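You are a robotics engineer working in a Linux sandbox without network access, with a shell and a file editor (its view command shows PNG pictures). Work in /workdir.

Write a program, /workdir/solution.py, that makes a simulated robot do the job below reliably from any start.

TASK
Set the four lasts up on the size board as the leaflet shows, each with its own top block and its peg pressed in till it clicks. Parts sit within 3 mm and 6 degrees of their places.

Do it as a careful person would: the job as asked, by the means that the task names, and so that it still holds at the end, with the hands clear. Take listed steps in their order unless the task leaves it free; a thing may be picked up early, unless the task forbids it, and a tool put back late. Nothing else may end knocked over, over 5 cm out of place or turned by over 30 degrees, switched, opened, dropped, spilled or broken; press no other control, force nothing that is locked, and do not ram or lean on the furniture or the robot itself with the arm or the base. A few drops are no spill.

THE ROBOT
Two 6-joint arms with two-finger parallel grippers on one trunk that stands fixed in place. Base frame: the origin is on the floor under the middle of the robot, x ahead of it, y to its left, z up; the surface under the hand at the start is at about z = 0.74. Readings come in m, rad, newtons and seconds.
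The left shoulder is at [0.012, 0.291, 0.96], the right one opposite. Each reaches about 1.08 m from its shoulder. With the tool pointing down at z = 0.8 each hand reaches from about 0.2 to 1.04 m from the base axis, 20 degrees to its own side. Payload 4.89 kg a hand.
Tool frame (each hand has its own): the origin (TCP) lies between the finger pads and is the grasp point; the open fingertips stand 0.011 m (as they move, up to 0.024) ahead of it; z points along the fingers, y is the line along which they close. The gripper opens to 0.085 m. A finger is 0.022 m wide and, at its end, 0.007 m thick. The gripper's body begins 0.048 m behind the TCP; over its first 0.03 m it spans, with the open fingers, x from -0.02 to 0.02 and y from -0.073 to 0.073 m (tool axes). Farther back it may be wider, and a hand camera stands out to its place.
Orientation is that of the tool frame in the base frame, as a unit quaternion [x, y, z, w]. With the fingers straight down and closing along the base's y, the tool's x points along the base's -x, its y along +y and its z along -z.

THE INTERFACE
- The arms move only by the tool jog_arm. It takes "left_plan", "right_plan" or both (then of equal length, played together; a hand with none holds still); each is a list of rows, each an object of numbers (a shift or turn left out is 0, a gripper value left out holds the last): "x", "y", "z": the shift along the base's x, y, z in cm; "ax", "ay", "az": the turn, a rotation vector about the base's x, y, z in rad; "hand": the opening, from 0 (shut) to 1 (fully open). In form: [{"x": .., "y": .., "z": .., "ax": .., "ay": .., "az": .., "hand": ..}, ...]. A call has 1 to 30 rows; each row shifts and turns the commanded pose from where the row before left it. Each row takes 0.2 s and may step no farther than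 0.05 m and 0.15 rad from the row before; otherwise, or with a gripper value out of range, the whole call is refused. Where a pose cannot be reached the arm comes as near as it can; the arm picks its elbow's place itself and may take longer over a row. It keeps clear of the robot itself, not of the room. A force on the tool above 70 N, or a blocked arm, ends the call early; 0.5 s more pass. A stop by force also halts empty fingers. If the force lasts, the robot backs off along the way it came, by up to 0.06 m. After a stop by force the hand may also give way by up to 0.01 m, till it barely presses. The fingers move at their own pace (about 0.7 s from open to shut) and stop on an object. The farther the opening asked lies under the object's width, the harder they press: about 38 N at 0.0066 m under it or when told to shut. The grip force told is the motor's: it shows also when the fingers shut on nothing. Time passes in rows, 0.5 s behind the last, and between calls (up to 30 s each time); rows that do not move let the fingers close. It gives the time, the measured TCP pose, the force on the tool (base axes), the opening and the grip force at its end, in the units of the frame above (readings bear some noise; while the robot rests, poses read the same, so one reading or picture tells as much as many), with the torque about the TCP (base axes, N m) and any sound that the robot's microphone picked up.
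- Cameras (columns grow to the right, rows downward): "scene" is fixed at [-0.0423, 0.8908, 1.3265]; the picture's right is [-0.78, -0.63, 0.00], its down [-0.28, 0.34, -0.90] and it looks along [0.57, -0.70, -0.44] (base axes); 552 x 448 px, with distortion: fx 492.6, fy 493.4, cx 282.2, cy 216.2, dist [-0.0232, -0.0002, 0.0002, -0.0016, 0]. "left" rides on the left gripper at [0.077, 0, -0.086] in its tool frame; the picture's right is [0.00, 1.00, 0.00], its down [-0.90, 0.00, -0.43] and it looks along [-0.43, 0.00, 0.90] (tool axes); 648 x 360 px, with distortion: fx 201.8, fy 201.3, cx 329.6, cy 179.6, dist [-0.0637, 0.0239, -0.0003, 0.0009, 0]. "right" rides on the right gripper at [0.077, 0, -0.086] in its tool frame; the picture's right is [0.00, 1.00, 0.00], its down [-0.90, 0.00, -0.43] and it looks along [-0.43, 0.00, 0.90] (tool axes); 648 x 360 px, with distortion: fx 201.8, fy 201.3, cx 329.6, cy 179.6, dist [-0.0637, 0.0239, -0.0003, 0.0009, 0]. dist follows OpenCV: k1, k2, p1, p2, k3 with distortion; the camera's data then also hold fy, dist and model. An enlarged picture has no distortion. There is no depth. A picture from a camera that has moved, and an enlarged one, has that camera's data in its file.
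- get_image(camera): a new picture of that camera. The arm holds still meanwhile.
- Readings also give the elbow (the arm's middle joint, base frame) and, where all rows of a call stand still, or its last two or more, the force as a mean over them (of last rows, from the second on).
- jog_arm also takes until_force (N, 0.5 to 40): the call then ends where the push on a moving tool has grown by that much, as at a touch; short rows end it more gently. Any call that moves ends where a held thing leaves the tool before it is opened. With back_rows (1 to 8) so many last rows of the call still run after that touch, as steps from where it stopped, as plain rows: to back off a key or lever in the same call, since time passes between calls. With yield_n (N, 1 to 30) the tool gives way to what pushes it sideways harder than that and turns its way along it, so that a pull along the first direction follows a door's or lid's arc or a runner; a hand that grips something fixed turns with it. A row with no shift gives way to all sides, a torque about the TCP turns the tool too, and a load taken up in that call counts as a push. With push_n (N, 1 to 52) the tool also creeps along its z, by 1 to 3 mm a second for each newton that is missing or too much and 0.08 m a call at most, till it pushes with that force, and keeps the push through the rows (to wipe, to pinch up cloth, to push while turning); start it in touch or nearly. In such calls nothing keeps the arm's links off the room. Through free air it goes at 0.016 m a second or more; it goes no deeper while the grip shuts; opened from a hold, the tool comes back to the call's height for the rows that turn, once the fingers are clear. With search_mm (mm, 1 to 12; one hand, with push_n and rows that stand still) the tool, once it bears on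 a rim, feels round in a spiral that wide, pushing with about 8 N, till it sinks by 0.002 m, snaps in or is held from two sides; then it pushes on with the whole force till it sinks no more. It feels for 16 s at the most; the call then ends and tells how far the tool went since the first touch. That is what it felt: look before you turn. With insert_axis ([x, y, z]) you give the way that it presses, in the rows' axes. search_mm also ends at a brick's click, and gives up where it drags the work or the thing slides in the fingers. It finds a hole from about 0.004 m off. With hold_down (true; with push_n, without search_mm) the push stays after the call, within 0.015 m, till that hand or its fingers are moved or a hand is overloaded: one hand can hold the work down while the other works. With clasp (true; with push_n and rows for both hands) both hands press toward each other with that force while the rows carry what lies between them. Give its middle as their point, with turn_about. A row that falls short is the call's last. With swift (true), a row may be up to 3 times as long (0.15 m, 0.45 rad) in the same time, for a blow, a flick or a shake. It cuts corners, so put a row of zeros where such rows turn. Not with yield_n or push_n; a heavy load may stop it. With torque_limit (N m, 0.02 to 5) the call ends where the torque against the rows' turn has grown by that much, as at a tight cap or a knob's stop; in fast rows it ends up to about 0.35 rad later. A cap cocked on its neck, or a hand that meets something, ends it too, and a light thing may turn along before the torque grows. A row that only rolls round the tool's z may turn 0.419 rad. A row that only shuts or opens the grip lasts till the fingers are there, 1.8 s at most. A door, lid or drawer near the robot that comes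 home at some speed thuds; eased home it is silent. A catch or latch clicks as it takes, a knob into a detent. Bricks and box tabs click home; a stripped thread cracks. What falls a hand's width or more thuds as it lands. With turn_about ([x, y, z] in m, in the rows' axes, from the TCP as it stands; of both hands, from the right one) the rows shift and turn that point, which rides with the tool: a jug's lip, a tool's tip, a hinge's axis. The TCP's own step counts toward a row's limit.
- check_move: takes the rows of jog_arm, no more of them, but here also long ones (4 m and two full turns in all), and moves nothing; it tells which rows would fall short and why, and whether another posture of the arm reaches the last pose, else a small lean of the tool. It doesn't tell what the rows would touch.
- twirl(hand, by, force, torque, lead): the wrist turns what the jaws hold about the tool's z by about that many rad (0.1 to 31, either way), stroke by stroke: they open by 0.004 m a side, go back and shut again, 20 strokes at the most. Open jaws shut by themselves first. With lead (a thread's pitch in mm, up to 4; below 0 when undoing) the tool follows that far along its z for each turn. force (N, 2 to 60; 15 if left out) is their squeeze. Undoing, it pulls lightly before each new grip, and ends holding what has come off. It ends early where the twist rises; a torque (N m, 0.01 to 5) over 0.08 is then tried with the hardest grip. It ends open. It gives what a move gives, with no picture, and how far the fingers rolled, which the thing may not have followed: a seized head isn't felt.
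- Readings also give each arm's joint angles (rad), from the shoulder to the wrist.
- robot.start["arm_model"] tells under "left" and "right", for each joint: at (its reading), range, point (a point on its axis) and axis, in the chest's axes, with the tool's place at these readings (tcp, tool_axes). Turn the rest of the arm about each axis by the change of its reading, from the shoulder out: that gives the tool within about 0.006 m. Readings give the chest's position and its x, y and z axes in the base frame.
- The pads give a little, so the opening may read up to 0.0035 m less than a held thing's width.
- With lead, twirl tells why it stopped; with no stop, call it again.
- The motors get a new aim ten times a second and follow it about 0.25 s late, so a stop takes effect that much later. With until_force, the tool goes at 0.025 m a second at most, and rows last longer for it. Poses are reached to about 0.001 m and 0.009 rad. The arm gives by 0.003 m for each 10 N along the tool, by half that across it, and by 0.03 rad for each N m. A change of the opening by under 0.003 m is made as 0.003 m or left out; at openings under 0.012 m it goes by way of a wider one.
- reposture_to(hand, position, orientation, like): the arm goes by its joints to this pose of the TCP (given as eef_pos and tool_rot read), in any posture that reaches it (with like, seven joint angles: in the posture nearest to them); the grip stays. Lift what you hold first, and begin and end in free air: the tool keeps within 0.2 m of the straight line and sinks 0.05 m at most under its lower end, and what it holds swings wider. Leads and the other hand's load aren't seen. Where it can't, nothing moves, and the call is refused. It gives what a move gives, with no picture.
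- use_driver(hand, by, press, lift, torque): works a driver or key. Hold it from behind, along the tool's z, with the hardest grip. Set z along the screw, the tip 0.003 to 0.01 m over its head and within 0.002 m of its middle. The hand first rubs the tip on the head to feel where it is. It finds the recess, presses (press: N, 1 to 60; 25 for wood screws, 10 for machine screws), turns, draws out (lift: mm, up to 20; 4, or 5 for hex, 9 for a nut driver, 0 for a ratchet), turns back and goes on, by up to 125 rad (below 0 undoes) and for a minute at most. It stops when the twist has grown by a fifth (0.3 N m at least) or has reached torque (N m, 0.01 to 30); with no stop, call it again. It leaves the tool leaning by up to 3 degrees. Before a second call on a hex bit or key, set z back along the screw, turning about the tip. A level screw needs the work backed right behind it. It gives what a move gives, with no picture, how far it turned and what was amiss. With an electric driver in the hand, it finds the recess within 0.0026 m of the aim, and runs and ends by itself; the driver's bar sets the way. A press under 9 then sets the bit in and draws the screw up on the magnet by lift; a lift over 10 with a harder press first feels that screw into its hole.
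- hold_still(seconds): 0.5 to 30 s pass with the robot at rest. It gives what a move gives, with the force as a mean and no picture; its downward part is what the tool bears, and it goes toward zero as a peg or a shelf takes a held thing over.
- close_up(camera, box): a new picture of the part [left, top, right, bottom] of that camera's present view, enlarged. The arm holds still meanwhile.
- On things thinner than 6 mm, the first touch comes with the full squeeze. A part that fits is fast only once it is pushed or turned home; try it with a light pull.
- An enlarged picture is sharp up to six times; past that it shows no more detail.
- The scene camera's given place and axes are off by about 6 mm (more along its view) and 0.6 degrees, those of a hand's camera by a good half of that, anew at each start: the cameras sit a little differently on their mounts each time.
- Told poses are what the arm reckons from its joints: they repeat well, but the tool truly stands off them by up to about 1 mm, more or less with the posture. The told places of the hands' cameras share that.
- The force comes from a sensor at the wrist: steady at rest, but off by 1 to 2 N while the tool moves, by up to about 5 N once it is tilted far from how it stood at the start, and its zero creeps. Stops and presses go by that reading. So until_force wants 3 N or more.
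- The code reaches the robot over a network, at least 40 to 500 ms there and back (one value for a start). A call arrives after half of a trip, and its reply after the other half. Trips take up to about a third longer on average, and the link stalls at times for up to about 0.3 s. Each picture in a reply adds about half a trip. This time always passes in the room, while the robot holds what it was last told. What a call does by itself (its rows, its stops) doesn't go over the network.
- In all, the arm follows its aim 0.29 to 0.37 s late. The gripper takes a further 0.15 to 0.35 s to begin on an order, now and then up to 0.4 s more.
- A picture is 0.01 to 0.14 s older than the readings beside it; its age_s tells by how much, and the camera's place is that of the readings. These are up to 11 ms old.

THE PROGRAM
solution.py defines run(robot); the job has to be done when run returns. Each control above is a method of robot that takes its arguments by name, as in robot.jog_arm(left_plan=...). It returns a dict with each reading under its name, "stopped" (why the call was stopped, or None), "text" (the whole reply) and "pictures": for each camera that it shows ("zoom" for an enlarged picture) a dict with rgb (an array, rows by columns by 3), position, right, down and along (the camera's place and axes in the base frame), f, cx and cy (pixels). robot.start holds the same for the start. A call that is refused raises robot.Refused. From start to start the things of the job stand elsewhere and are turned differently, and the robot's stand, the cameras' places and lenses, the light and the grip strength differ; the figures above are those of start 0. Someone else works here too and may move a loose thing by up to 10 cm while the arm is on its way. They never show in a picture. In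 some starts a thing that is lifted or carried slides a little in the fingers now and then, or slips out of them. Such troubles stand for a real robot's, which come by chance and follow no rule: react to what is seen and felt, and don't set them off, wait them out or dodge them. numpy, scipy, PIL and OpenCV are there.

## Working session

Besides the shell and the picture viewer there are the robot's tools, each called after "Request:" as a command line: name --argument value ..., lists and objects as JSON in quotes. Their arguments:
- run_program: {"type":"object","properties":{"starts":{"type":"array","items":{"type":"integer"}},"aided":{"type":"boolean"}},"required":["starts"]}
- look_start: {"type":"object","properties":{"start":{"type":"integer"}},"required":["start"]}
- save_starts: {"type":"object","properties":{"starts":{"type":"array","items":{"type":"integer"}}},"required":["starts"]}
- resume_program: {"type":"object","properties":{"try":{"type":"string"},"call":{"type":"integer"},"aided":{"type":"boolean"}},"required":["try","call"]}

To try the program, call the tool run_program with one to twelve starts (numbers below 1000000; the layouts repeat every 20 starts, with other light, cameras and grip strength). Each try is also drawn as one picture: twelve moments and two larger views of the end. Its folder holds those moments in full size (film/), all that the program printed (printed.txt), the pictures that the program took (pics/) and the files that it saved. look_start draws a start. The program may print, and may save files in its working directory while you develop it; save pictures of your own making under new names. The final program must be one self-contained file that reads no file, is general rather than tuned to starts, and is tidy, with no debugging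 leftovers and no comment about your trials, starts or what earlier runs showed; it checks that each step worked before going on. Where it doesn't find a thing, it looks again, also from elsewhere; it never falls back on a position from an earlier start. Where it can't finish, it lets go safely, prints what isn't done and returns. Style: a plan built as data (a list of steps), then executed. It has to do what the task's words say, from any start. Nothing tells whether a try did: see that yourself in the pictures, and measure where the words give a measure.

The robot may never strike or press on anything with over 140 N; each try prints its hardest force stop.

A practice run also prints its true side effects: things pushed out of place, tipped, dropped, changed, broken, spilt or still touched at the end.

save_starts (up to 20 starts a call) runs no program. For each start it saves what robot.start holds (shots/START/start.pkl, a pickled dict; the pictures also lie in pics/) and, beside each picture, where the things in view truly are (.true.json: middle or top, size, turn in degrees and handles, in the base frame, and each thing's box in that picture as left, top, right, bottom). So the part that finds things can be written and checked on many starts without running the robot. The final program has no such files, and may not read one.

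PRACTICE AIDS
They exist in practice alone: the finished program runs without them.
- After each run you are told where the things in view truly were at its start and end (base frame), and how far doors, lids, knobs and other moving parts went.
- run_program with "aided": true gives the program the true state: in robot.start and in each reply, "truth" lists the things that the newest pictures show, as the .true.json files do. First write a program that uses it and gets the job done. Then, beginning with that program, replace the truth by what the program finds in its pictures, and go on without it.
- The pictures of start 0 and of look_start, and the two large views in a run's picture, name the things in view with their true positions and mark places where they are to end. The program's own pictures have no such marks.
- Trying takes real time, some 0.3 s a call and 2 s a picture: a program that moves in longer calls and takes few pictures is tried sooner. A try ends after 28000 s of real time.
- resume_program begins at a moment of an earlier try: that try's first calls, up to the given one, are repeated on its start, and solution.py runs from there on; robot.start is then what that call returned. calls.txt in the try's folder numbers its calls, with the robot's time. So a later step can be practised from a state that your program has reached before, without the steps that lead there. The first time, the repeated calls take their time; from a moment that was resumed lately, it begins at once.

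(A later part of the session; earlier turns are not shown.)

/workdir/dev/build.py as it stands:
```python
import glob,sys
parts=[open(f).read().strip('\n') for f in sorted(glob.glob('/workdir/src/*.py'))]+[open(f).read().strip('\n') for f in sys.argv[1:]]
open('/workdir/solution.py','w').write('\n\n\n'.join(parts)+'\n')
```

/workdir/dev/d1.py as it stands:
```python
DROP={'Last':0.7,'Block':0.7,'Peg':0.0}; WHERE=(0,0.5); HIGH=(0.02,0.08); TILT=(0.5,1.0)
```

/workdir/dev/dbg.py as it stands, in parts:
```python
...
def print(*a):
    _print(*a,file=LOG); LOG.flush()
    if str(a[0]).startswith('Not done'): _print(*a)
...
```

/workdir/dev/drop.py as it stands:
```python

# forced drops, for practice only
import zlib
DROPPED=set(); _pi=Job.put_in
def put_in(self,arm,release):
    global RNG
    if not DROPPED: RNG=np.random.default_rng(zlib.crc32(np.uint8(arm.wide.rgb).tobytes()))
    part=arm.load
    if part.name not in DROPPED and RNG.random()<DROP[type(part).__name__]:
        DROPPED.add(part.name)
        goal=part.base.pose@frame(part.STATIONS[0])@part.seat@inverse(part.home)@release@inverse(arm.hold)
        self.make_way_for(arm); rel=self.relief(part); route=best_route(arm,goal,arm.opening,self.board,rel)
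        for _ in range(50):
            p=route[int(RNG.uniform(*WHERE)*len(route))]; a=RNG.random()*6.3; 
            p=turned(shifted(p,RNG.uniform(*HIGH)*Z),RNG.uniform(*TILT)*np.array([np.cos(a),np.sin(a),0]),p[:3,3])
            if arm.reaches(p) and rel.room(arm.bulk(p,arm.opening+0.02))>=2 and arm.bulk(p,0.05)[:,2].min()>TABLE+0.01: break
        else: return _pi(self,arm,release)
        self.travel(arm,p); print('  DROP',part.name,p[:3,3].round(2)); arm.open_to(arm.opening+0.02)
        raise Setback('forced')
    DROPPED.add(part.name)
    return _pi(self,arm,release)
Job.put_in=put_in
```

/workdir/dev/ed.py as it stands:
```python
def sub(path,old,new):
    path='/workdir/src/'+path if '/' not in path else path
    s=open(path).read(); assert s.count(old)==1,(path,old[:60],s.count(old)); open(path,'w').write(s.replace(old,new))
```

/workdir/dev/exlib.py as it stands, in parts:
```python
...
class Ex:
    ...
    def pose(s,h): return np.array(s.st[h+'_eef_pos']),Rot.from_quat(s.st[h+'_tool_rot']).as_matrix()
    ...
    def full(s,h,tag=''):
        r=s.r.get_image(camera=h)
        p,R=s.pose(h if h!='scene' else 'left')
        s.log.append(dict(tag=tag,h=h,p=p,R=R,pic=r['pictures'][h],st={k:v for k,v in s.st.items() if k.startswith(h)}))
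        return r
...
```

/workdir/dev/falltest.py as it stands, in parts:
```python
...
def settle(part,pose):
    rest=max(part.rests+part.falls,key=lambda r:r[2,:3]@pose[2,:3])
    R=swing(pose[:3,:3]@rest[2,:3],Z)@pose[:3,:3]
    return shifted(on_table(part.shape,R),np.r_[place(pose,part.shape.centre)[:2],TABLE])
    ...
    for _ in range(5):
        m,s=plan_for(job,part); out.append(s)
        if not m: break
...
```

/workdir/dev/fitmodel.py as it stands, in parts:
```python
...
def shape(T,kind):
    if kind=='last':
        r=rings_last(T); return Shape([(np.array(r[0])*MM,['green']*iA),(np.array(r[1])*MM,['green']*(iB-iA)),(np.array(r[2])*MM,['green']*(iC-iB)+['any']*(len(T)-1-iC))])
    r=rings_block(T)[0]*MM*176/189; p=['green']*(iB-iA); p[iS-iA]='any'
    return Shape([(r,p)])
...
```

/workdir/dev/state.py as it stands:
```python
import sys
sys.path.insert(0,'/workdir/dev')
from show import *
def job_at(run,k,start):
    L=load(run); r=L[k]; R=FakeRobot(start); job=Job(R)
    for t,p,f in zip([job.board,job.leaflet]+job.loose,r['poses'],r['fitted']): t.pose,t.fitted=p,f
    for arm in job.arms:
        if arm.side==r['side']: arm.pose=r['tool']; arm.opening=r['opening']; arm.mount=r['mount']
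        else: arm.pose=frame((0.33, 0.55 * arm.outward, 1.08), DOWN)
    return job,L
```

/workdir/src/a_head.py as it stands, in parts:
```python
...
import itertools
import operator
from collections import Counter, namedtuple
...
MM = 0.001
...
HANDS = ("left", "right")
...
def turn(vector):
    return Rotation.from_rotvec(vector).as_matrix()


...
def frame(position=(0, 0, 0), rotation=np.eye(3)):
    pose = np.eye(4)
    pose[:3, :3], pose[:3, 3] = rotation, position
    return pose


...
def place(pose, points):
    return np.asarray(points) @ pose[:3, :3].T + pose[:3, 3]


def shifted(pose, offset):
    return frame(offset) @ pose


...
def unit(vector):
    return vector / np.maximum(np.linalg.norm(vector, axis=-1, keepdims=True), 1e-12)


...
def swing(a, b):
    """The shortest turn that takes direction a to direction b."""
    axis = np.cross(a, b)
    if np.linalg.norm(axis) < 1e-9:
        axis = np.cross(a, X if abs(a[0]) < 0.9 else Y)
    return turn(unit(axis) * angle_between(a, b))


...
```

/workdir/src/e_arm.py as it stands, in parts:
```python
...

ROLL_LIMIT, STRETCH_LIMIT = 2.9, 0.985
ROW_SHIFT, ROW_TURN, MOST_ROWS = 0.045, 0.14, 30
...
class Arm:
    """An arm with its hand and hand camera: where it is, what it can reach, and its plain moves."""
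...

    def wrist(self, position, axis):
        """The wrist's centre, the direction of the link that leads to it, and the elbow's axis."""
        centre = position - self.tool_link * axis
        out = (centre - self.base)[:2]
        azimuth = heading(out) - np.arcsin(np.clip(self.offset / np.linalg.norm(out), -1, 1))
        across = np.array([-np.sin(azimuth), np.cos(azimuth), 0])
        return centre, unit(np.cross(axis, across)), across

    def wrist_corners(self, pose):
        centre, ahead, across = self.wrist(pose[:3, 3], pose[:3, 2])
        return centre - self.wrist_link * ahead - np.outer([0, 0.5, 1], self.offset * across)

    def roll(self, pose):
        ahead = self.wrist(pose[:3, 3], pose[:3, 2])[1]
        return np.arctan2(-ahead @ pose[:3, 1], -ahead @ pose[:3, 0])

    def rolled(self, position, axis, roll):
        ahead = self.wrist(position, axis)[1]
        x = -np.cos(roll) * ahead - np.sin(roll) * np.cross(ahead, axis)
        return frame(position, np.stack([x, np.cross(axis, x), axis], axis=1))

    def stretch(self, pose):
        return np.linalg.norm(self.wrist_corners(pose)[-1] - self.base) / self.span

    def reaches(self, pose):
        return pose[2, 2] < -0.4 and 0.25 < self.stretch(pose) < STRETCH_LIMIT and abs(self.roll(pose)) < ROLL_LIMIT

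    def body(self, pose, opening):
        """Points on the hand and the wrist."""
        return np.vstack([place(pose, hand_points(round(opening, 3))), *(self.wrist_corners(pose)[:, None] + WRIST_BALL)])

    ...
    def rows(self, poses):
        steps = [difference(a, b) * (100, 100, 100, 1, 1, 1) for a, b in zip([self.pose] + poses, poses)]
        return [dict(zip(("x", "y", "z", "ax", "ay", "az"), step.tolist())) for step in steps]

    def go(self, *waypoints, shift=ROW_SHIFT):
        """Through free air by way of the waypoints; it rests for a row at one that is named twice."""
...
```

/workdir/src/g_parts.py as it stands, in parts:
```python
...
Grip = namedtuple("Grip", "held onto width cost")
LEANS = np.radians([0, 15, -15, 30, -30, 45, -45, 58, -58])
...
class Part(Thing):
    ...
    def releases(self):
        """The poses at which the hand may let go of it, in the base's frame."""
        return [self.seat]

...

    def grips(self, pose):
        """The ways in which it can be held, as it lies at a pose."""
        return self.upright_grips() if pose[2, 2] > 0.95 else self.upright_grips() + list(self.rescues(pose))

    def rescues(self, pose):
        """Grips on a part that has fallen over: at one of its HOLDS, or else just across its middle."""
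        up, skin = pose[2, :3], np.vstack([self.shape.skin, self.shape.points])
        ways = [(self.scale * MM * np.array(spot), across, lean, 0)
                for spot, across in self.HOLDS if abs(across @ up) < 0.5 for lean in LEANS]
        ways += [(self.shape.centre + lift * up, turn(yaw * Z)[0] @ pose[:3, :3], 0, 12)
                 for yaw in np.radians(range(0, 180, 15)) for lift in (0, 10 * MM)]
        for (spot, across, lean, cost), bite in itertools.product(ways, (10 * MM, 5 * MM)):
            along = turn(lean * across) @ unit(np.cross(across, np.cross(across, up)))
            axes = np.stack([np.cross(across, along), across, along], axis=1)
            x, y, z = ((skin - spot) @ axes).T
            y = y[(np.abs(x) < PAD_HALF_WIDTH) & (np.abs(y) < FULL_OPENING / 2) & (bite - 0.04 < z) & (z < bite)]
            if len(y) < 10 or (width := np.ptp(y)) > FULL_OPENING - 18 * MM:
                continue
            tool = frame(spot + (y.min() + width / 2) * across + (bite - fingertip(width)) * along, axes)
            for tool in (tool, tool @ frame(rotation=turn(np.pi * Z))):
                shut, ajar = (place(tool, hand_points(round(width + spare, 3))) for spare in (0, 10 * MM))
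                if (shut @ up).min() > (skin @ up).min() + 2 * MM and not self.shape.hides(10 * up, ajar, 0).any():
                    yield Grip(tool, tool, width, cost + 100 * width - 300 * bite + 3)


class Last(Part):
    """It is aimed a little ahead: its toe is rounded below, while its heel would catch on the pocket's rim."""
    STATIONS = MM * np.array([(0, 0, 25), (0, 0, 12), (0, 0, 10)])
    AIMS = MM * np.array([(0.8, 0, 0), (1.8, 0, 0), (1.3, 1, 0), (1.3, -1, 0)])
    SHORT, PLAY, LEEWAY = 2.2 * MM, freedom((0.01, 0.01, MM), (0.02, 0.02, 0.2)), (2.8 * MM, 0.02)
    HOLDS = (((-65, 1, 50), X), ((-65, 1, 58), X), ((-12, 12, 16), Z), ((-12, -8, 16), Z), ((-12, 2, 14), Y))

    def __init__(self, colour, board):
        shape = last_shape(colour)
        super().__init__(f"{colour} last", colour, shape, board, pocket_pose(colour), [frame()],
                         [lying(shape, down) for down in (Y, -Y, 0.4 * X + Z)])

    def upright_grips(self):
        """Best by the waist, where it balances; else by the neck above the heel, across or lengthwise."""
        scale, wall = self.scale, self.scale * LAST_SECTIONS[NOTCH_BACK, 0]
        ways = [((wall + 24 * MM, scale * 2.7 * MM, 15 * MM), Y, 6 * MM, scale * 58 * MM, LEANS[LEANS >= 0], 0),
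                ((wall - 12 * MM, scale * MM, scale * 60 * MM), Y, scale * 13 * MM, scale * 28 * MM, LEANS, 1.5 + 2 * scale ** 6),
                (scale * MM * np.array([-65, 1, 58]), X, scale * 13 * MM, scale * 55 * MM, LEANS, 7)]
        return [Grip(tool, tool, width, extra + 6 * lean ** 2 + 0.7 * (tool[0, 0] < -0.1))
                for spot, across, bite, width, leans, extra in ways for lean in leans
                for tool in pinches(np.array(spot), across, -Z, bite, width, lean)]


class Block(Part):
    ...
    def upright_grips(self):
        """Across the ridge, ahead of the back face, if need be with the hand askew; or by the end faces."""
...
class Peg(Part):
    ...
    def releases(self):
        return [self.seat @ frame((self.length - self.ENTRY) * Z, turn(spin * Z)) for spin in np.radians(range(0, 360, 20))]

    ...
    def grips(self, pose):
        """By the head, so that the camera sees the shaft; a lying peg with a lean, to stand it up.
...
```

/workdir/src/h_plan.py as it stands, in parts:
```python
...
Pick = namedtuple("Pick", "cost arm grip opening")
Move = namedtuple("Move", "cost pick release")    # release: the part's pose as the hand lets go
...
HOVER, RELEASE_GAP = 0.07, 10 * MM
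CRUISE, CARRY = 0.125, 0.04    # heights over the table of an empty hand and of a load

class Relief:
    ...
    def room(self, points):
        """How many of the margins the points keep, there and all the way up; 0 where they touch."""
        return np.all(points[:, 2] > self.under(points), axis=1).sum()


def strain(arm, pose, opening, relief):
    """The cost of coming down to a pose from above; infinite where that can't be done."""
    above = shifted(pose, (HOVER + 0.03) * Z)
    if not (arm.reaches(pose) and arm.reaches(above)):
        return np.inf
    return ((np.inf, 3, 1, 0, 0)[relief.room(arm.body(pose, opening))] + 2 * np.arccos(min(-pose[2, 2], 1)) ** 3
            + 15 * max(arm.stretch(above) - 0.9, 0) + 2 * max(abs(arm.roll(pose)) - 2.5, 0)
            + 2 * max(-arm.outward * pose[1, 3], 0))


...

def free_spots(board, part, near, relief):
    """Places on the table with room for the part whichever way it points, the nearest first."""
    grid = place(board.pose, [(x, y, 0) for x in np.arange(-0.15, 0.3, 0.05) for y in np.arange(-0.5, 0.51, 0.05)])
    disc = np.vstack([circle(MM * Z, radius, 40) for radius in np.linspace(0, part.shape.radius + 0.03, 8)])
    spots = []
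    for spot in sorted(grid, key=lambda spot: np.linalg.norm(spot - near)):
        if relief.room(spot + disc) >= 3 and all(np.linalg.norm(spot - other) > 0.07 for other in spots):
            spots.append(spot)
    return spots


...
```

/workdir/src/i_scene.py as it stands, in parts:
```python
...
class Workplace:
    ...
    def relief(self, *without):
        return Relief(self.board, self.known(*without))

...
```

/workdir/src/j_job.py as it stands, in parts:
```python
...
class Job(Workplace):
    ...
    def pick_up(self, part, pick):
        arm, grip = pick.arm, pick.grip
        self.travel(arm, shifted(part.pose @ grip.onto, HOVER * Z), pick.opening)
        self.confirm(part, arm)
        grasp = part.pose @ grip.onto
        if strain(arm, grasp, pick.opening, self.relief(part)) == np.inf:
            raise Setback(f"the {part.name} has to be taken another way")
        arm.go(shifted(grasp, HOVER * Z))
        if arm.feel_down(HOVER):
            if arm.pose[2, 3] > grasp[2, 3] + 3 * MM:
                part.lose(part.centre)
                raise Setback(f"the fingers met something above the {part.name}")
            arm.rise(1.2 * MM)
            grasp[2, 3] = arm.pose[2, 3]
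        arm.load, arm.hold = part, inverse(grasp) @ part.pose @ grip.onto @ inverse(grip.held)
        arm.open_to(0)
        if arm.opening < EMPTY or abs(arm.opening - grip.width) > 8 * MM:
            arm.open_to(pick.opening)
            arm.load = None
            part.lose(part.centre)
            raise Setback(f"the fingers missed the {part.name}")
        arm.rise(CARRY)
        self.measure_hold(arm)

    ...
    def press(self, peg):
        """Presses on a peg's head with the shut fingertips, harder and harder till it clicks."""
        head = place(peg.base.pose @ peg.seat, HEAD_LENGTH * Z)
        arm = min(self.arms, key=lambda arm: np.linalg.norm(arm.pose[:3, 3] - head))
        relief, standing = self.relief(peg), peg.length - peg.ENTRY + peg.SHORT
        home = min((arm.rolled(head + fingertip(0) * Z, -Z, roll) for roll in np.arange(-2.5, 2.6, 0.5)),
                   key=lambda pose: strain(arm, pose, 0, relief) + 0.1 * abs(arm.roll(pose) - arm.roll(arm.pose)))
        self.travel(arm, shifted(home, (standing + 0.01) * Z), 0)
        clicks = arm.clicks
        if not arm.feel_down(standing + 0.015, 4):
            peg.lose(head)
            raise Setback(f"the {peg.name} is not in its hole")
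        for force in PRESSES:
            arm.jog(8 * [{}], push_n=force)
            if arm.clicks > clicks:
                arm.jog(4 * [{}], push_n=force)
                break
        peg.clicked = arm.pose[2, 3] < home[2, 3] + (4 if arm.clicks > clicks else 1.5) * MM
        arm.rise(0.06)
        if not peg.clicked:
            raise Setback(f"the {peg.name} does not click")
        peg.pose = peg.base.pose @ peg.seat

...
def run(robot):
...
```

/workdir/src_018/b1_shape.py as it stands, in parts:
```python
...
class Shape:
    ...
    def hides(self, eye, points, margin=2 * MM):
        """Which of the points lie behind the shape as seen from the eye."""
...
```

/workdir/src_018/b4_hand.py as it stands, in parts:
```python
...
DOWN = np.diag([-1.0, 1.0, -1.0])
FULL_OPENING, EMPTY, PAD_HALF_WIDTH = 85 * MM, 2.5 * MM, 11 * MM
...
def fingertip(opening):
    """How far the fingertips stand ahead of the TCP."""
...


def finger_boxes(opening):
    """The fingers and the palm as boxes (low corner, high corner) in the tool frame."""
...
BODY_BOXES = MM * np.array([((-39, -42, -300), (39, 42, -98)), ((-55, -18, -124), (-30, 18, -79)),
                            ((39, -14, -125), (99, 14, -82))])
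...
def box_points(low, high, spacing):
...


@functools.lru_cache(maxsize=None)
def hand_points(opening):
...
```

```bash
cd /workdir && cat > /tmp/e.py <<'EOF'
import sys; sys.path.insert(0,'dev')
from ed import sub
s=open('src/e_arm.py').read(); i=s.index('    def wrist(self'); j=s.index('    def roll(self')
s=s[:i]+'''    def wrist(self, position, axis):
        """The wrist's centre, the direction of the link that leads to it, and the elbow's axis."""
        centre = position - self.tool_link * axis
        x, y, _ = centre - self.base
        azimuth = math.atan2(y, x) - math.asin(self.offset / max(math.hypot(x, y), abs(self.offset)))
        cosine, sine = math.cos(azimuth), math.sin(azimuth)
        link = np.array([-axis[2] * cosine, -axis[2] * sine, axis[0] * cosine + axis[1] * sine])
        return centre, link / (math.hypot(*link) or 1), np.array([-sine, cosine, 0])

    def wrist_corners(self, pose):
        centre, ahead, across = self.wrist(pose[:3, 3], pose[:3, 2])
        return centre - self.wrist_link * ahead - self.offset * np.array([[0], [0.5], [1]]) * across

'''+s[j:]
open('src/e_arm.py','w').write(s)
sub('e_arm.py','''        return np.arctan2(-ahead @ pose[:3, 1], -ahead @ pose[:3, 0])''','''        return math.atan2(-ahead @ pose[:3, 1], -ahead @ pose[:3, 0])''')
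sub('e_arm.py','''np.linalg.norm(self.wrist_corners(pose)[-1] - self.base) / self.span''','''math.dist(self.wrist_corners(pose)[-1], self.base) / self.span''')
sub('a_head.py','import operator','import math\nimport operator')
s=open('src/h_plan.py').read(); i=s.index('def strain'); j=s.index('def free_spots')
s=s[:i]+'''def strain(arm, pose):
    """The cost to the arm of coming down to a pose from above; infinite where that can't be done."""
    above = shifted(pose, (HOVER + 0.03) * Z)
    if not (arm.reaches(pose) and arm.reaches(above)):
        return np.inf
    return (2 * math.acos(min(-pose[2, 2], 1)) ** 3 + 15 * max(arm.stretch(above) - 0.9, 0)
            + 2 * max(abs(arm.roll(pose)) - 2.5, 0) + 2 * max(-arm.outward * pose[1, 3], 0))


def crowding(arm, pose, opening, relief):
    """The cost of the hand's nearness to the things as it comes down to a pose; infinite where it touches."""
    return (np.inf, 3, 1, 0, 0)[relief.room(arm.body(pose, opening))]


def picks(arms, part, pose, relief):
    """The ways to take a part that lies at a pose, the best first."""
    found = []
    for arm, grip in itertools.product(arms, part.grips(pose)):
        cost = grip.cost + strain(arm, pose @ grip.onto) + part.failures[arm, round(grip.width, 2)] ** 2 / 2
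        if cost < np.inf:
            found.append(min((Pick(cost + extra + crowding(arm, pose @ grip.onto, grip.width + spare, relief),
                                   arm, grip, grip.width + spare) for spare, extra in SPARES), key=cost_of))
    return sorted((pick for pick in found if pick.cost < np.inf), key=cost_of)


def best_move(choices, releases, relief):
    """The best pair of a pick and a release (pose, extra cost); its cost is infinite if there is none.
    The fingers have to close about level at the release, so that neither is left under the part."""
    best, poses = Move(np.inf, None, None), np.array([pose for pose, _ in releases])
    for pick in choices:
        tools = poses @ pick.grip.held
        for k in np.flatnonzero((tools[:, 2, 2] < STEEPEST) & (np.abs(tools[:, 2, 1]) < 0.5)):
            cost = pick.cost + releases[k][1]
            if cost < best.cost and (cost := cost + strain(pick.arm, tools[k])) < best.cost:
                cost += max(crowding(pick.arm, tools[k], pick.grip.width + gap, relief) for gap in (0, RELEASE_GAP))
                best = min(best, Move(cost, pick, poses[k]), key=cost_of)
    return best


'''+s[j:]
s=s.replace('CRUISE, CARRY =','SPARES = ((18 * MM, 0), (12 * MM, 0.5), (7 * MM, 1.5))    # how much wider than a part to open, and the cost\nCRUISE, CARRY =',1)
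open('src/h_plan.py','w').write(s)
sub('e_arm.py','pose[2, 2] < -0.4 and','pose[2, 2] < STEEPEST and')
sub('e_arm.py','''ROLL_LIMIT, STRETCH_LIMIT = 2.9, 0.985''','''ROLL_LIMIT, STRETCH_LIMIT, STEEPEST = 2.9, 0.985, -0.4''')
sub('j_job.py','''        if strain(arm, grasp, pick.opening, self.relief(part)) == np.inf:''','''        if strain(arm, grasp) + crowding(arm, grasp, pick.opening, self.relief(part)) == np.inf:''')
sub('j_job.py','''                   key=lambda pose: strain(arm, pose, 0, relief) + 0.1 * abs(arm.roll(pose) - arm.roll(arm.pose)))''','''                   key=lambda pose: strain(arm, pose) + crowding(arm, pose, 0, relief)
                   + 0.1 * abs(arm.roll(pose) - arm.roll(arm.pose)))''')
EOF
python3 /tmp/e.py; sed -i 's/STEEPEST/FLATTEST/g' src/*.py; timeout 100 python3 dev/falltest.py 2 3;  python3 dev/build.py dev/dbg.py dev/d1.py dev/drop.py; (timeout 280 python3 dev/falltest.py 9 10 > /tmp/f1.txt 2>&1 &) ; timeout 280 python3 dev/falltest.py 23 24; cat /tmp/f1.txt
```

```text
2 yellow block 1 [ 0.67 -0.17] [r 23 X53 15/15 z-0.2] [r 8 X53 56/45 z1.0] [r 1 Y33 0/0 D] 8s
```

```bash
cd /workdir && cat > /tmp/t3.py <<'EOF'
import sys,signal,cProfile,pstats
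sys.argv=['x','23','24']
def h(*a): raise KeyboardInterrupt
signal.signal(signal.SIGALRM,h); signal.alarm(40)
pr=cProfile.Profile()
try: pr.run(open('/workdir/dev/falltest.py').read().replace("out.append(s)","out.append(s); print(s,flush=True)"))
except KeyboardInterrupt: pass
pstats.Stats(pr).sort_stats('cumtime').print_stats(14)
EOF
python3 /tmp/t3.py | cut -c1-140 | grep -v '^$'
```

```text
[l 29 Y58 14/26 z-0.9]
         6026572 function calls (6009971 primitive calls) in 39.986 seconds
   Ordered by: cumulative time
   List reduced from 2410 to 14 due to restriction <14>
   ncalls  tottime  percall  cumtime  percall filename:lineno(function)
    424/1    0.005    0.000   40.001   40.001 {built-in method builtins.exec}
        2    0.000    0.000   39.192   19.596 <string>:8(plan_for)
       65    0.047    0.001   38.631    0.594 /workdir/src/h_plan.py:59(picks)
        2    0.000    0.000   38.358   19.179 /workdir/src/h_plan.py:95(stopover_move)
        6    0.002    0.000   38.314    6.386 /workdir/src/h_plan.py:103(bettered)
       65    0.006    0.000   37.490    0.577 /workdir/src/g_parts.py:67(grips)
     3586    3.851    0.001   37.183    0.010 /workdir/src/g_parts.py:71(rescues)
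     6687   27.314    0.004   30.189    0.005 /workdir/src/b1_shape.py:68(hides)
    76496    0.912    0.000    0.912    0.000 {method 'reduce' of 'numpy.ufunc' objects}
    25677    0.070    0.000    0.822    0.000 /workdir/src/g_parts.py:87(<genexpr>)
     3800    0.004    0.000    0.811    0.000 /workdir/src/h_plan.py:54(crowding)
```

```bash
cd /workdir && cat > /tmp/e.py <<'EOF'
import sys; sys.path.insert(0,'dev')
from ed import sub
s=open('src/g_parts.py').read(); i=s.index('    def grips(self, pose):\n        """The ways in'); j=s.index('class Last')
s=s[:i]+'''    def grips(self, pose):
        """The ways in which it can be held, as it lies at a pose."""
        return self.upright_grips() + (self.rescues(tuple(pose[2, :3].round(4))) if pose[2, 2] < 0.95 else [])

    @functools.cache
    def rescues(self, up):
        """Grips on a part that has fallen over: at one of its HOLDS, or else just across its middle."""
        grips, up, skin = [], unit(np.array(up)), np.vstack([self.shape.skin, self.shape.points])
        ways = [(self.scale * MM * np.array(spot), across, lean, 3)
                for spot, across in self.HOLDS if abs(across @ up) < 0.5 for lean in LEANS]
        ways += [(self.shape.centre + lift * up, swing(Z, up) @ turn(yaw * Z) @ X, 0, 15)
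                 for yaw in np.radians(range(0, 180, 15)) for lift in (0, 10 * MM)]
        for (spot, across, lean, cost), bite in itertools.product(ways, (10 * MM, 5 * MM)):
            along = turn(lean * across) @ unit(np.cross(across, np.cross(across, up)))
            axes = np.stack([np.cross(across, along), across, along], axis=1)
            x, y, z = ((skin - spot) @ axes).T
            y = y[(np.abs(x) < PAD_HALF_WIDTH) & (np.abs(y) < FULL_OPENING / 2) & (bite - 0.04 < z) & (z < bite)]
            if len(y) < 10 or (width := np.ptp(y)) > FULL_OPENING - 18 * MM:
                continue
            tool = frame(spot + (y.min() + width / 2) * across + (bite - fingertip(width)) * along, axes)
            shut, ajar = (place(tool, finger_points(round(width + spare, 3))) for spare in (0, 10 * MM))
            if (shut @ up).min() > (skin @ up).min() + 2 * MM and not self.shape.hides(10 * up, ajar, 0).any():
                grips += [Grip(way, way, width, cost + 100 * width - 300 * bite)
                          for way in (tool, tool @ frame(rotation=turn(np.pi * Z)))]
        return grips


'''+s[j:]
s=s.replace('    def upright_grips(self):','    @functools.cache\n    def upright_grips(self):')
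open('src/g_parts.py','w').write(s)
s=open('src/b4_hand.py').read(); i=s.index('@functools.lru_cache')
s=s[:i]+'''@functools.cache
def finger_points(opening):
    """Points on the fingers and the palm, in the tool frame."""
    return np.vstack([box_points(low, high, 6 * MM if high[2] > 0 else 14 * MM) for low, high in finger_boxes(opening)])


@functools.cache
def hand_points(opening):
    return np.vstack([finger_points(opening), *(box_points(low, high, 14 * MM) for low, high in BODY_BOXES)])
'''
open('src/b4_hand.py','w').write(s)
sub('/workdir/dev/falltest.py','''    rest=max(part.rests+part.falls,key=lambda r:r[2,:3]@pose[2,:3])''','''    P=part.shape.points-part.shape.centre; d=-pose[2,:3]
    for step in np.r_[np.full(200,0.02),np.full(100,0.003)]:
        q=P[np.argmax(P@d)]; d=unit(d-step*unit(q-(q@d)*d))
    rest=max(part.rests+part.falls,key=lambda r:-r[2,:3]@d)''')
EOF
python3 /tmp/e.py; python3 dev/build.py dev/dbg.py dev/d1.py dev/drop.py; python3 -V; (timeout 200 python3 dev/falltest.py 9 16 > /tmp/f1.txt 2>&1 &) ; timeout 200 python3 dev/falltest.py 21 30; cat /tmp/f1.txt
```

```text
Python 3.13.15
21 yellow last 2 [0.54 0.15] [l 28 Y50 15/26 z-0.9] [l 10 X49 45/58 D] 7s
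22 yellow block 1 [ 0.68 -0.17] [r 18 X53 15/52 z0.8] [r 1 Y33 0/0 D] 2s
23 white last 2 [0.62 0.39] [l 29 Y58 15/26 z-0.9] [l 10 X55 58/45 D] 2s
24 red last 0 [ 0.53 -0.21] [r 15 X45 15/54 z0.8] [r 1 Y46 0/0 D] 1s
25 white block 0 [ 0.59 -0.46] [r 8 X61 56/45 z1.0] [r 2 Y38 0/0 D] 1s
26 yellow block 1 [ 0.64 -0.26] [r 11 X53 43/40 z1.0] [r 1 Y33 0/0 D] 2s
27 white last 2 [0.63 0.29] [l 29 Y58 15/26 z-0.9] [l 10 X55 58/45 D] 4s
28 blue block 3 [0.83 0.12] [l 16 Y43 58/50 z0.8] [l 1 Y35 0/0 D] 1s
29 red block 0 [0.68 0.37] [l 10 X48 43/58 z1.0] [l 2 Y30 0/0 D] 2s
9 red last 2 [ 0.72 -0.25] [r 31 Y46 15/26 z-0.9] [r 15 X45 15/53 z0.8] [l 2 Y46 0/0 D] 9s
10 yellow block 3 [ 0.92 -0.11] NONE(0) 0s
11 blue last 0 [ 0.82 -0.17] [r 14 X53 30/56 z1.0] [l 2 Y54 14/14 D] 2s
12 white block 1 [ 0.83 -0.31] [r 15 X61 15/52 z0.8] [r 2 Y38 0/0 D] 2s
13 red block 3 [0.77 0.43] [l 21 Y36 0/0 z-0.8] [l 15 Y36 58/50 z0.8] [l 3 Y30 0/0 D] 5s
14 blue last 2 [ 0.52 -0.23] [r 29 Y54 30/26 z-0.9] [r 12 X53 45/58 z1.0] [r 2 Y54 14/14 D] 5s
```

Request:
run_program --starts '[60,63,64,67]' --aided true

```text
start 60: the program ran to its end; ended at 1003 s after 494 calls; force stops 0; side effects: none; picture: runs/019_start60/film.png
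truly, at the start (base frame, m): red-toed last middle [0.497, -0.225, 0.77], turned -43.0 degrees; red-striped top block middle [0.782, 0.526, 0.758], turned 90.0 degrees; yellow-toed last middle [0.701, 0.301, 0.773], turned -17.0 degrees; yellow-striped top block middle [0.744, -0.307, 0.759], turned 172.0 degrees; blue-toed last middle [0.859, -0.414, 0.775], turned 65.0 degrees; blue-striped top block middle [0.669, 0.579, 0.761], turned -155.0 degrees; white-toed last middle [0.481, 0.445, 0.778], turned -14.0 degrees; white-striped top block middle [0.703, -0.201, 0.762], turned 105.0 degrees; locking peg middle [0.754, 0.441, 0.746], turned -85.0 degrees; locking peg middle [0.543, -0.376, 0.746], turned 119.0 degrees; locking peg middle [0.639, -0.393, 0.778], turned -90.0 degrees; locking peg middle [0.695, 0.473, 0.78], turned -90.0 degrees; last leaflet middle [0.925, 0.026, 0.873], turned -92.0 degrees
truly, at the end (base frame, m): red-toed last middle [0.625, 0.172, 0.78], turned 0.0 degrees; red-striped top block middle [0.619, 0.174, 0.792], turned 0.0 degrees; yellow-toed last middle [0.632, 0.086, 0.783], turned 0.0 degrees; yellow-striped top block middle [0.626, 0.088, 0.796], turned 0.0 degrees; blue-toed last middle [0.637, -0.001, 0.785], turned 1.0 degrees; blue-striped top block middle [0.631, 0.0, 0.8], turned 1.0 degrees; white-toed last middle [0.644, -0.091, 0.788], turned 0.0 degrees; white-striped top block middle [0.637, -0.09, 0.803], turned 0.0 degrees; locking peg middle [0.606, 0.174, 0.795], turned -161.0 degrees; locking peg middle [0.611, 0.088, 0.799], turned -109.0 degrees; locking peg middle [0.615, 0.001, 0.802], turned 21.0 degrees; locking peg middle [0.62, -0.089, 0.806], turned 106.0 degrees

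start 63: the program ran to its end; ended at 192 s after 91 calls; force stops 0; side effects: none; picture: runs/019_start63/film.png
truly, at the start (base frame, m): red-toed last middle [0.802, -0.274, 0.77], turned 136.0 degrees; red-striped top block middle [0.787, 0.414, 0.758], turned 44.0 degrees; yellow-toed last middle [0.506, 0.339, 0.773], turned 2.0 degrees; yellow-striped top block middle [0.646, -0.431, 0.759], turned -150.0 degrees; blue-toed last middle [0.492, -0.224, 0.775], turned -167.0 degrees; blue-striped top block middle [0.611, 0.618, 0.761], turned 85.0 degrees; white-toed last middle [0.605, 0.431, 0.778], turned -2.0 degrees; white-striped top block middle [0.666, -0.24, 0.762], turned -5.0 degrees; locking peg middle [0.504, 0.521, 0.746], turned 163.0 degrees; locking peg middle [0.524, -0.378, 0.746], turned 162.0 degrees; locking peg middle [0.589, -0.343, 0.778], turned -90.0 degrees; locking peg middle [0.645, 0.523, 0.78], turned -90.0 degrees; last leaflet middle [0.872, 0.073, 0.873], turned -90.0 degrees
truly, at the end (base frame, m): red-toed last middle [0.802, -0.274, 0.77], turned 136.0 degrees; red-striped top block middle [0.787, 0.414, 0.758], turned 44.0 degrees; yellow-toed last middle [0.464, 0.379, 0.773], turned 60.0 degrees; yellow-striped top block middle [0.646, -0.431, 0.759], turned -150.0 degrees; blue-toed last middle [0.492, -0.224, 0.775], turned -167.0 degrees; blue-striped top block middle [0.611, 0.618, 0.761], turned 85.0 degrees; white-toed last middle [0.332, 0.482, 0.767], turned -84.0 degrees; white-striped top block middle [0.666, -0.24, 0.762], turned -5.0 degrees; locking peg middle [0.504, 0.521, 0.746], turned 162.0 degrees; locking peg middle [0.524, -0.378, 0.746], turned 162.0 degrees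; locking peg middle [0.589, -0.343, 0.778], turned -90.0 degrees; locking peg middle [0.645, 0.523, 0.78], turned -90.0 degrees
Not done: set the white last in its place
Not done: set the blue last in its place
Not done: set the yellow last in its place
Not done: set the red last in its place
Not done: set the white top block in its place
Not done: set the blue top block in its place
Not done: set the yellow top block in its place
Not done: set the red top block in its place
Not done: set the white peg in its place
Not done: press the white peg in till it clicks
Not done: set the blue peg in its place
Not done: press the blue peg in till it clicks
Not done: set the yellow peg in its place
Not done: press the yellow peg in till it clicks
Not done: set the red peg in its place
Not done: press the red peg in till it clicks
Not done: look the board over

start 64: the program ran to its end; ended at 1189 s after 525 calls; force stops 0; side effects: none; picture: runs/019_start64/film.png
truly, at the start (base frame, m): red-toed last middle [0.506, -0.231, 0.77], turned -12.0 degrees; red-striped top block middle [0.707, 0.633, 0.758], turned 80.0 degrees; yellow-toed last middle [0.485, 0.326, 0.773], turned 177.0 degrees; yellow-striped top block middle [0.727, -0.374, 0.759], turned -46.0 degrees; blue-toed last middle [0.606, -0.126, 0.775], turned -179.0 degrees; blue-striped top block middle [0.708, 0.346, 0.761], turned -127.0 degrees; white-toed last middle [0.69, 0.449, 0.778], turned 2.0 degrees; white-striped top block middle [0.546, -0.449, 0.762], turned 21.0 degrees; locking peg middle [0.54, 0.466, 0.746], turned 70.0 degrees; locking peg middle [0.763, -0.189, 0.746], turned 75.0 degrees; locking peg middle [0.589, -0.343, 0.778], turned -90.0 degrees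; locking peg middle [0.645, 0.523, 0.78], turned -90.0 degrees; last leaflet middle [0.876, 0.1, 0.873], turned -90.0 degrees
truly, at the end (base frame, m): red-toed last middle [0.574, 0.222, 0.78], turned 0.0 degrees; red-striped top block middle [0.569, 0.223, 0.792], turned 0.0 degrees; yellow-toed last middle [0.582, 0.136, 0.783], turned 0.0 degrees; yellow-striped top block middle [0.576, 0.138, 0.796], turned 0.0 degrees; blue-toed last middle [0.588, 0.049, 0.785], turned 0.0 degrees; blue-striped top block middle [0.582, 0.05, 0.8], turned 0.0 degrees; white-toed last middle [0.594, -0.041, 0.788], turned 0.0 degrees; white-striped top block middle [0.587, -0.039, 0.803], turned 0.0 degrees; locking peg middle [0.556, 0.224, 0.795], turned -161.0 degrees; locking peg middle [0.561, 0.138, 0.798], turned -118.0 degrees; locking peg middle [0.566, 0.051, 0.802], turned 177.0 degrees; locking peg middle [0.57, -0.039, 0.806], turned 108.0 degrees

start 67: the program ran to its end; ended at 1063 s after 444 calls; force stops 0; side effects: none; picture: runs/019_start67/film.png
truly, at the start (base frame, m): red-toed last middle [0.647, -0.305, 0.77], turned 4.0 degrees; red-striped top block middle [0.889, 0.298, 0.758], turned -85.0 degrees; yellow-toed last middle [0.479, 0.232, 0.773], turned 5.0 degrees; yellow-striped top block middle [0.719, -0.385, 0.759], turned -11.0 degrees; blue-toed last middle [0.465, -0.258, 0.775], turned -4.0 degrees; blue-striped top block middle [0.802, 0.438, 0.761], turned -106.0 degrees; white-toed last middle [0.592, 0.337, 0.778], turned -8.0 degrees; white-striped top block middle [0.807, -0.303, 0.762], turned -161.0 degrees; locking peg middle [0.806, 0.278, 0.746], turned 64.0 degrees; locking peg middle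 [0.545, -0.392, 0.746], turned -58.0 degrees; locking peg middle [0.589, -0.443, 0.778], turned -90.0 degrees; locking peg middle [0.645, 0.423, 0.78], turned -90.0 degrees; last leaflet middle [0.844, -0.008, 0.873], turned -90.0 degrees
truly, at the end (base frame, m): red-toed last middle [0.575, 0.122, 0.78], turned -1.0 degrees; red-striped top block middle [0.57, 0.123, 0.792], turned 0.0 degrees; yellow-toed last middle [0.581, 0.037, 0.783], turned 0.0 degrees; yellow-striped top block middle [0.575, 0.039, 0.796], turned 0.0 degrees; blue-toed last middle [0.588, -0.052, 0.785], turned 0.0 degrees; blue-striped top block middle [0.582, -0.051, 0.8], turned 0.0 degrees; white-toed last middle [0.594, -0.141, 0.788], turned 0.0 degrees; white-striped top block middle [0.588, -0.139, 0.803], turned 0.0 degrees; locking peg middle [0.556, 0.124, 0.795], turned 38.0 degrees; locking peg middle [0.561, 0.039, 0.799], turned -121.0 degrees; locking peg middle [0.566, -0.05, 0.802], turned -37.0 degrees; locking peg middle [0.571, -0.139, 0.806], turned 178.0 degrees
```

```bash
cd /workdir && cat > dev/story.py <<'EOF'
import sys,glob,re
for d in sorted(sum((glob.glob(f'/workdir/runs/{a}*') for a in sys.argv[1:]),[])):
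    print('#####',d.split('/')[-1]); parts=[]; 
    for l in open(d+'/dbg.txt'):
        l=l.rstrip().replace('top block','block'); w=l.split(); s=None
        if l.startswith('=='):
            if not parts or parts[-1][0]!=w[1:3]: parts.append([w[1:3],[],False])
            s='[%s c%s t%s %s w%s @%s]'%(w[3][0],w[5],w[7],w[9],w[11],w[-1])
        elif not parts: parts.append([['start'],[l[:80]],True]); continue
        elif w[0]=='DROP': s='DROP'
        elif w[0]=='STOP': s='SLIP' if 'left the tool' in l else 'STOP(%s)'%l[30:90]
        elif w[0]=='find':
            m=re.match(r'\s*find (.*) (True|False) \[(\d+).*?\]( \(\[(.*?)\], .up., array\(\[(.*?)\]\)\))?',l)
            s='%s#%s'%('' if m[1].split()==parts[-1][0] else m[1],m[3])+('(%s up %s)'%(' '.join('%.2f'%float(x) if i<2 else x.strip() for i,x in enumerate(m[5].split(','))),' '.join('%g'%(round(float(x),1)+0) for x in m[6].split(','))) if m[4] else ':no')
        elif w[0]=='Setback:' and 'forced' not in l and 'left the tool' not in l: s='!'+l[9:75]
        elif w[0]=='feel' and w[1]=='put_down': s='down%.0f'%float(w[4])+('' if w[2]=='True' else 'F')
        elif w[0]=='feel' and w[1]=='put_in' and float(w[4])>(15 if parts[-1][0][-1]=='peg' else 5.2): s='miss%.0f'%float(w[4])
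        elif w[0]=='feel' and w[1]=='pick_up': s='touch%.0f'%float(w[4])
        elif 'UNSEEN' in l: s='unseen'+w[0]
        elif len(w)>2 and w[1]=='hold' and (max(abs(float(x)) for x in w[3:6])>3 or max(abs(float(x)) for x in w[6:9])>5): s='slid%s(%s)'%(w[0],' '.join(w[3:9]))
        elif len(w)>2 and w[1]=='seated' and 'NO' in w and float(w[w.index('own')+1])>0.45: s='unseated%s(%s)'%(w[0],' '.join(w[2:4]+w[w.index('own')+1:]))
        if s:
            parts[-1][1].append(s); parts[-1][2]|=not l.startswith('==')
    for n,ev,odd in parts:
        if odd: print(' '.join(n)+':',*ev)
EOF
python3 dev/story.py 019 | cut -c1-900
```

```text
##### 019_start60
blue last: [r c0.4 t14 t w54 @56] DROP #24(0.73 -0.31 0.76 up 0 0 1) white block#24(0.69 -0.18 0.757 up 0 0 1) [r c1.9 t14 t w54 @76]
yellow last: [l c0.7 t0 h w50 @95] DROP #33(0.71 0.28 0.765 up 0.1 -1 -0.2) [l c6.9 t15 h w49 @113] down14 #37(0.47 0.39 0.759 up 0 0 1) [l c0.5 t0 t w50 @132]
red last: [r c0.0 t0 t w46 @150] DROP #46(0.45 -0.24 0.757 up 0 0 1) [r c0.5 t0 t w46 @170]
white block: [r c0.5 t0 h w38 @189] DROP #55(0.61 -0.20 0.757 up 0 0 1) [l c0.4 t0 t w38 @207]
blue block: [l c0.0 t0 t w35 @227] DROP #64(0.43 0.54 0.758 up 0.1 -1 -0.2) [l c5.8 t56 h w57 @246] down16 #68(0.41 0.54 0.756 up 0 0 1) [l c0.5 t0 t w35 @266] miss15 slid#74(1.1 0 -0.7 -0.2 -7.3 -0.1)
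yellow block: [r c0.6 t0 t w33 @293] !the yellow block is not where it was #78(0.84 -0.25 0.755 up 0 0 1) [r c2.8 t14 t w33 @305]
red block: [l c1.7 t0 h w30 @324] DROP #87(0.95 0.36 0.753 up 0 0 1) [l c3.3 t0 h w30 @344]
##### 019_start63
white last: [l c0.7 t0 h w58 @40] DROP #21(0.60 0.35 0.769 up 0.1 -1 -0.2) yellow last#21(0.46 0.37 0.759 up 0 0 1) [l c4.7 t13 h w32 @59] down17 !the left hand did not get where it was sent (None) !the left hand did not get where it was sent (None) !the left hand did not get where it was sent (None) !the left hand did not get where it was sent (None) !the left hand did not get where it was sent (None) !the left hand did not get where it was sent (None) !the left hand did not get where it was sent (None) !the left hand did not get where it was sent (None)
##### 019_start64
white last: [l c2.1 t14 h w58 @40] DROP #21(0.67 0.47 0.762 up 0 0 1) [l c5.5 t0 t w28 @59] slid#25(-3.3 -0.2 0.2 0 -13.3 0)
blue last: [r c2.8 t0 t w26 @79] DROP #30(0.38 -0.12 0.76 up 0 0 1) [r c0.4 t14 t w54 @99]
yellow last: [l c1.0 t0 t w50 @118] DROP #39(0.50 0.30 0.773 up -0.1 -1 -0.2) [l c8.8 t45 h w48 @138] down15 #43(0.31 0.29 0.759 up 0 0 1) [r c0.6 t0 t w50 @157] !the right hand did not get where it was sent (None) [r c1.1 t0 t w50 @162] !the right hand did not get where it was sent (None) [l c2.3 t0 t w24 @163] !the right hand did not get where it was sent (None) [r c2.9 t0 t w24 @165] !the yellow last is not where it was #46(0.31 0.19 0.759 up 0 0 1) [l c0.5 t0 t w50 @175]
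red last: [r c0.6 t0 t w46 @194] DROP #55(0.42 -0.24 0.757 up 0 0 1) [r c0.5 t0 t w46 @216]
white block: [r c0.0 t0 t w38 @235] DROP #64(0.52 -0.38 0.757 up 0 0 1) [r c2.8 t14 t w38 @254]
yellow block: [r c0.6 t0 t w33 @294] DROP #78(0.72 -0.35 0.755 up 0 0 1) [r c1.6 t0 h w33 @313]
red block: [l c1.7 t0 h w30 @331] DROP #87(0.69 0.58 0.755 up 0.1 -1 -0.2) [l c6.8 t43 h w48 @349] down15 #91(0.71 0.44 0.753 up 0 0 1) [l c2.2 t0 h w30 @370]
##### 019_start67
white last: [l c0.7 t0 h w58 @48] DROP #25(0.61 0.31 0.762 up 0 0 1) [l c1.2 t0 h w58 @67] miss6 miss6
blue last: [r c1.1 t14 h w54 @97] DROP #38(0.36 -0.15 0.76 up 0 0 1) [l c0.7 t15 t w54 @117]
yellow last: [l c0.7 t0 h w50 @137] DROP #47(0.48 0.25 0.765 up 0.1 -1 -0.2) [l c6.9 t15 h w49 @156] down14 #51(0.37 0.29 0.759 up 0 0 1) [r c0.6 t0 t w50 @176]
red last: [r c0.7 t0 h w46 @197] DROP #60(0.35 -0.15 0.757 up 0 0 1) [r c0.5 t0 t w46 @214]
```

```bash
cd /workdir && cat > dev/probe.py <<'EOF'
def run(robot):
    import pickle
    arms=[Arm(robot,s) for s in HANDS]
    for arm in arms: arm.go(frame((0.33, 0.55 * arm.outward, 1.08), DOWN))
    rng=np.random.default_rng(1); out=[]; arm=arms[0]; shown=set()
    for i in range(900):
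        while True:
            a=rng.random()*6.3; t=rng.random()*1.1*(rng.random()<0.7)
            p=arm.rolled(np.array([rng.uniform(0.1,0.55),rng.uniform(-0.45,0.7),rng.uniform(0.76,1.1)]),np.array([np.sin(t)*np.cos(a),np.sin(t)*np.sin(a),-np.cos(t)]),rng.uniform(-2.8,2.8))
            if arm.reaches(p): break
        mid=arm.rolled(np.array([0.6,0.3,1.0]),-Z,arm.roll(p)/2); m2=arm.rolled(np.array([0.65,p[1,3],p[2,3]]),p[:3,2],arm.roll(p))
        try: r=robot.check_move(left_plan=arm.rows([mid,m2,p]))
        except robot.Refused as e: r={'text':'REFUSED '+str(e)}
        out.append((p,r['text']))
        key=r['text'][:25]
        if key not in shown and len(shown)<4: shown.add(key); print({k:v for k,v in r.items() if k!='pictures'})
    pickle.dump(out,open('probe.pkl','wb'))
EOF
python3 dev/build.py dev/probe.py
```

```text
(no output)
```

Request:
run_program --starts '[63]' --aided true

```text
start 63: the program ran to its end; ended at 194 s after 902 calls; force stops 0; side effects: none; picture: runs/020_start63/film.png
truly, at the start (base frame, m): red-toed last middle [0.802, -0.274, 0.77], turned 136.0 degrees; red-striped top block middle [0.787, 0.414, 0.758], turned 44.0 degrees; yellow-toed last middle [0.506, 0.339, 0.773], turned 2.0 degrees; yellow-striped top block middle [0.646, -0.431, 0.759], turned -150.0 degrees; blue-toed last middle [0.492, -0.224, 0.775], turned -167.0 degrees; blue-striped top block middle [0.611, 0.618, 0.761], turned 85.0 degrees; white-toed last middle [0.605, 0.431, 0.778], turned -2.0 degrees; white-striped top block middle [0.666, -0.24, 0.762], turned -5.0 degrees; locking peg middle [0.504, 0.521, 0.746], turned 163.0 degrees; locking peg middle [0.524, -0.378, 0.746], turned 162.0 degrees; locking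 peg middle [0.589, -0.343, 0.778], turned -90.0 degrees; locking peg middle [0.645, 0.523, 0.78], turned -90.0 degrees; last leaflet middle [0.872, 0.073, 0.873], turned -90.0 degrees
truly, at the end (base frame, m): red-toed last middle [0.802, -0.274, 0.77], turned 136.0 degrees; red-striped top block middle [0.787, 0.414, 0.758], turned 44.0 degrees; yellow-toed last middle [0.506, 0.339, 0.773], turned 2.0 degrees; yellow-striped top block middle [0.646, -0.431, 0.759], turned -150.0 degrees; blue-toed last middle [0.492, -0.224, 0.775], turned -167.0 degrees; blue-striped top block middle [0.611, 0.618, 0.761], turned 85.0 degrees; white-toed last middle [0.605, 0.431, 0.778], turned -2.0 degrees; white-striped top block middle [0.666, -0.24, 0.762], turned -5.0 degrees; locking peg middle [0.504, 0.521, 0.746], turned 163.0 degrees; locking peg middle [0.524, -0.378, 0.746], turned 162.0 degrees; locking peg middle [0.589, -0.343, 0.778], turned -90.0 degrees; locking peg middle [0.645, 0.523, 0.78], turned -90.0 degrees
, 'yaw': -5.0, 'tilt': 0, 'foot_top_z': [0.74, 0.784]}, {'name': 'locking peg', 'centre': [0.504, 0.521, 0.746], 'size': [0.016, 0.016, 0.06], 'yaw': 163.0, 'tilt': 83, 'foot_top_z': [0.733, 0.759]}, {'name': 'locking peg', 'centre': [0.524, -0.378, 0.746], 'size': [0.016, 0.016, 0.063], 'yaw': 162.0, 'tilt': 84, 'foot_top_z': [0.733, 0.759]}, {'name': 'locking peg', 'centre': [0.589, -0.343, 0.778], 'size': [0.016, 0.016, 0.066], 'yaw': -90.0, 'tilt': 0, 'foot_top_z': [0.745, 0.811]}, {'name': 'locking peg', 'centre': [0.645, 0.523, 0.78], 'size': [0.016, 0.016, 0.069], 'yaw': -90.0, 'tilt': 0, 'foot_top_z': [0.745, 0.814]}]}
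{'stopped': None, 'text': 'every row is in reach', 'every row is in reach': '', 'truth': [{'name': 'red-toed last', 'centre': [0.802, -0.274, 0.77], 'size': [0.15, 0.059, 0.06], 'yaw': 136.0, 'tilt': 0, 'foot_top_z': [0.74, 0.8]}, {'name': 'red-striped top block', 'centre': [0.787, 0.414, 0.758], 'size': [0.048, 0.042, 0.035], 'yaw': 44.0, 'tilt': 0, 'foot_top_z': [0.74, 0.775]}, {'name': 'yellow-toed last', 'centre': [0.506, 0.339, 0.773], 'size': [0.163, 0.064, 0.065], 'yaw': 2.0, 'tilt': 0, 'foot_top_z': [0.74, 0.805]}, {'name': 'yellow-striped top block', 'centre': [0.646, -0.431, 0.759], 'size': [0.052, 0.045, 0.038], 'yaw': -150.0, 'tilt': 0, 'foot_top_z': [0.74, 0.778]}, {'name': 'blue-toed last', 'centre': [0.492, -0.224, 0.775], 'size': [0.176, 0.069, 0.07], 'yaw': -167.0, 'tilt': 0, 'foot_top_z': [0.74, 0.81]}, {'name': 'blue-striped top block', 'centre': [0.611, 0.618, 0.761], 'size': [0.057, 0.049, 0.041], 'yaw': 85.0, 'tilt': 0, 'foot_top_z': [0.74, 0.781]}, {'name': 'white-toed last', 'centre': [0.605, 0.431, 0.778], 'size': [0.189, 0.074, 0.076], 'yaw': -2.0, 'tilt': 0, 'foot_top_z': [0.74, 0.816]}, {'name': 'white-striped top block', 'centre': [0.666, -0.24, 0.762], 'size': [0.061, 0.053, 0.044], 'yaw': -5.0, 'tilt': 0, 'foot_top_z': [0.74, 0.784]}, {'name': 'locking peg', 'centre': [0.504, 0.521, 0.746], 'size': [0.016, 0.016, 0.06], 'yaw': 163.0, 'tilt': 83, 'foot_top_z': [0.733, 0.759]}, {'name': 'locking peg', 'centre': [0.524, -0.378, 0.746], 'size': [0.016, 0.016, 0.063], 'yaw': 162.0, 'tilt': 84, 'foot_top_z': [0.733, 0.759]}, {'name': 'locking peg', 'centre': [0.589, -0.343, 0.778], 'size': [0.016, 0.016, 0.066], 'yaw': -90.0, 'tilt': 0, 'foot_top_z': [0.745, 0.811]}, {'name': 'locking peg', 'centre': [0.645, 0.523, 0.78], 'size': [0.016, 0.016, 0.069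], 'yaw': -90.0, 'tilt': 0, 'foot_top_z': [0.745, 0.814]}]}
```

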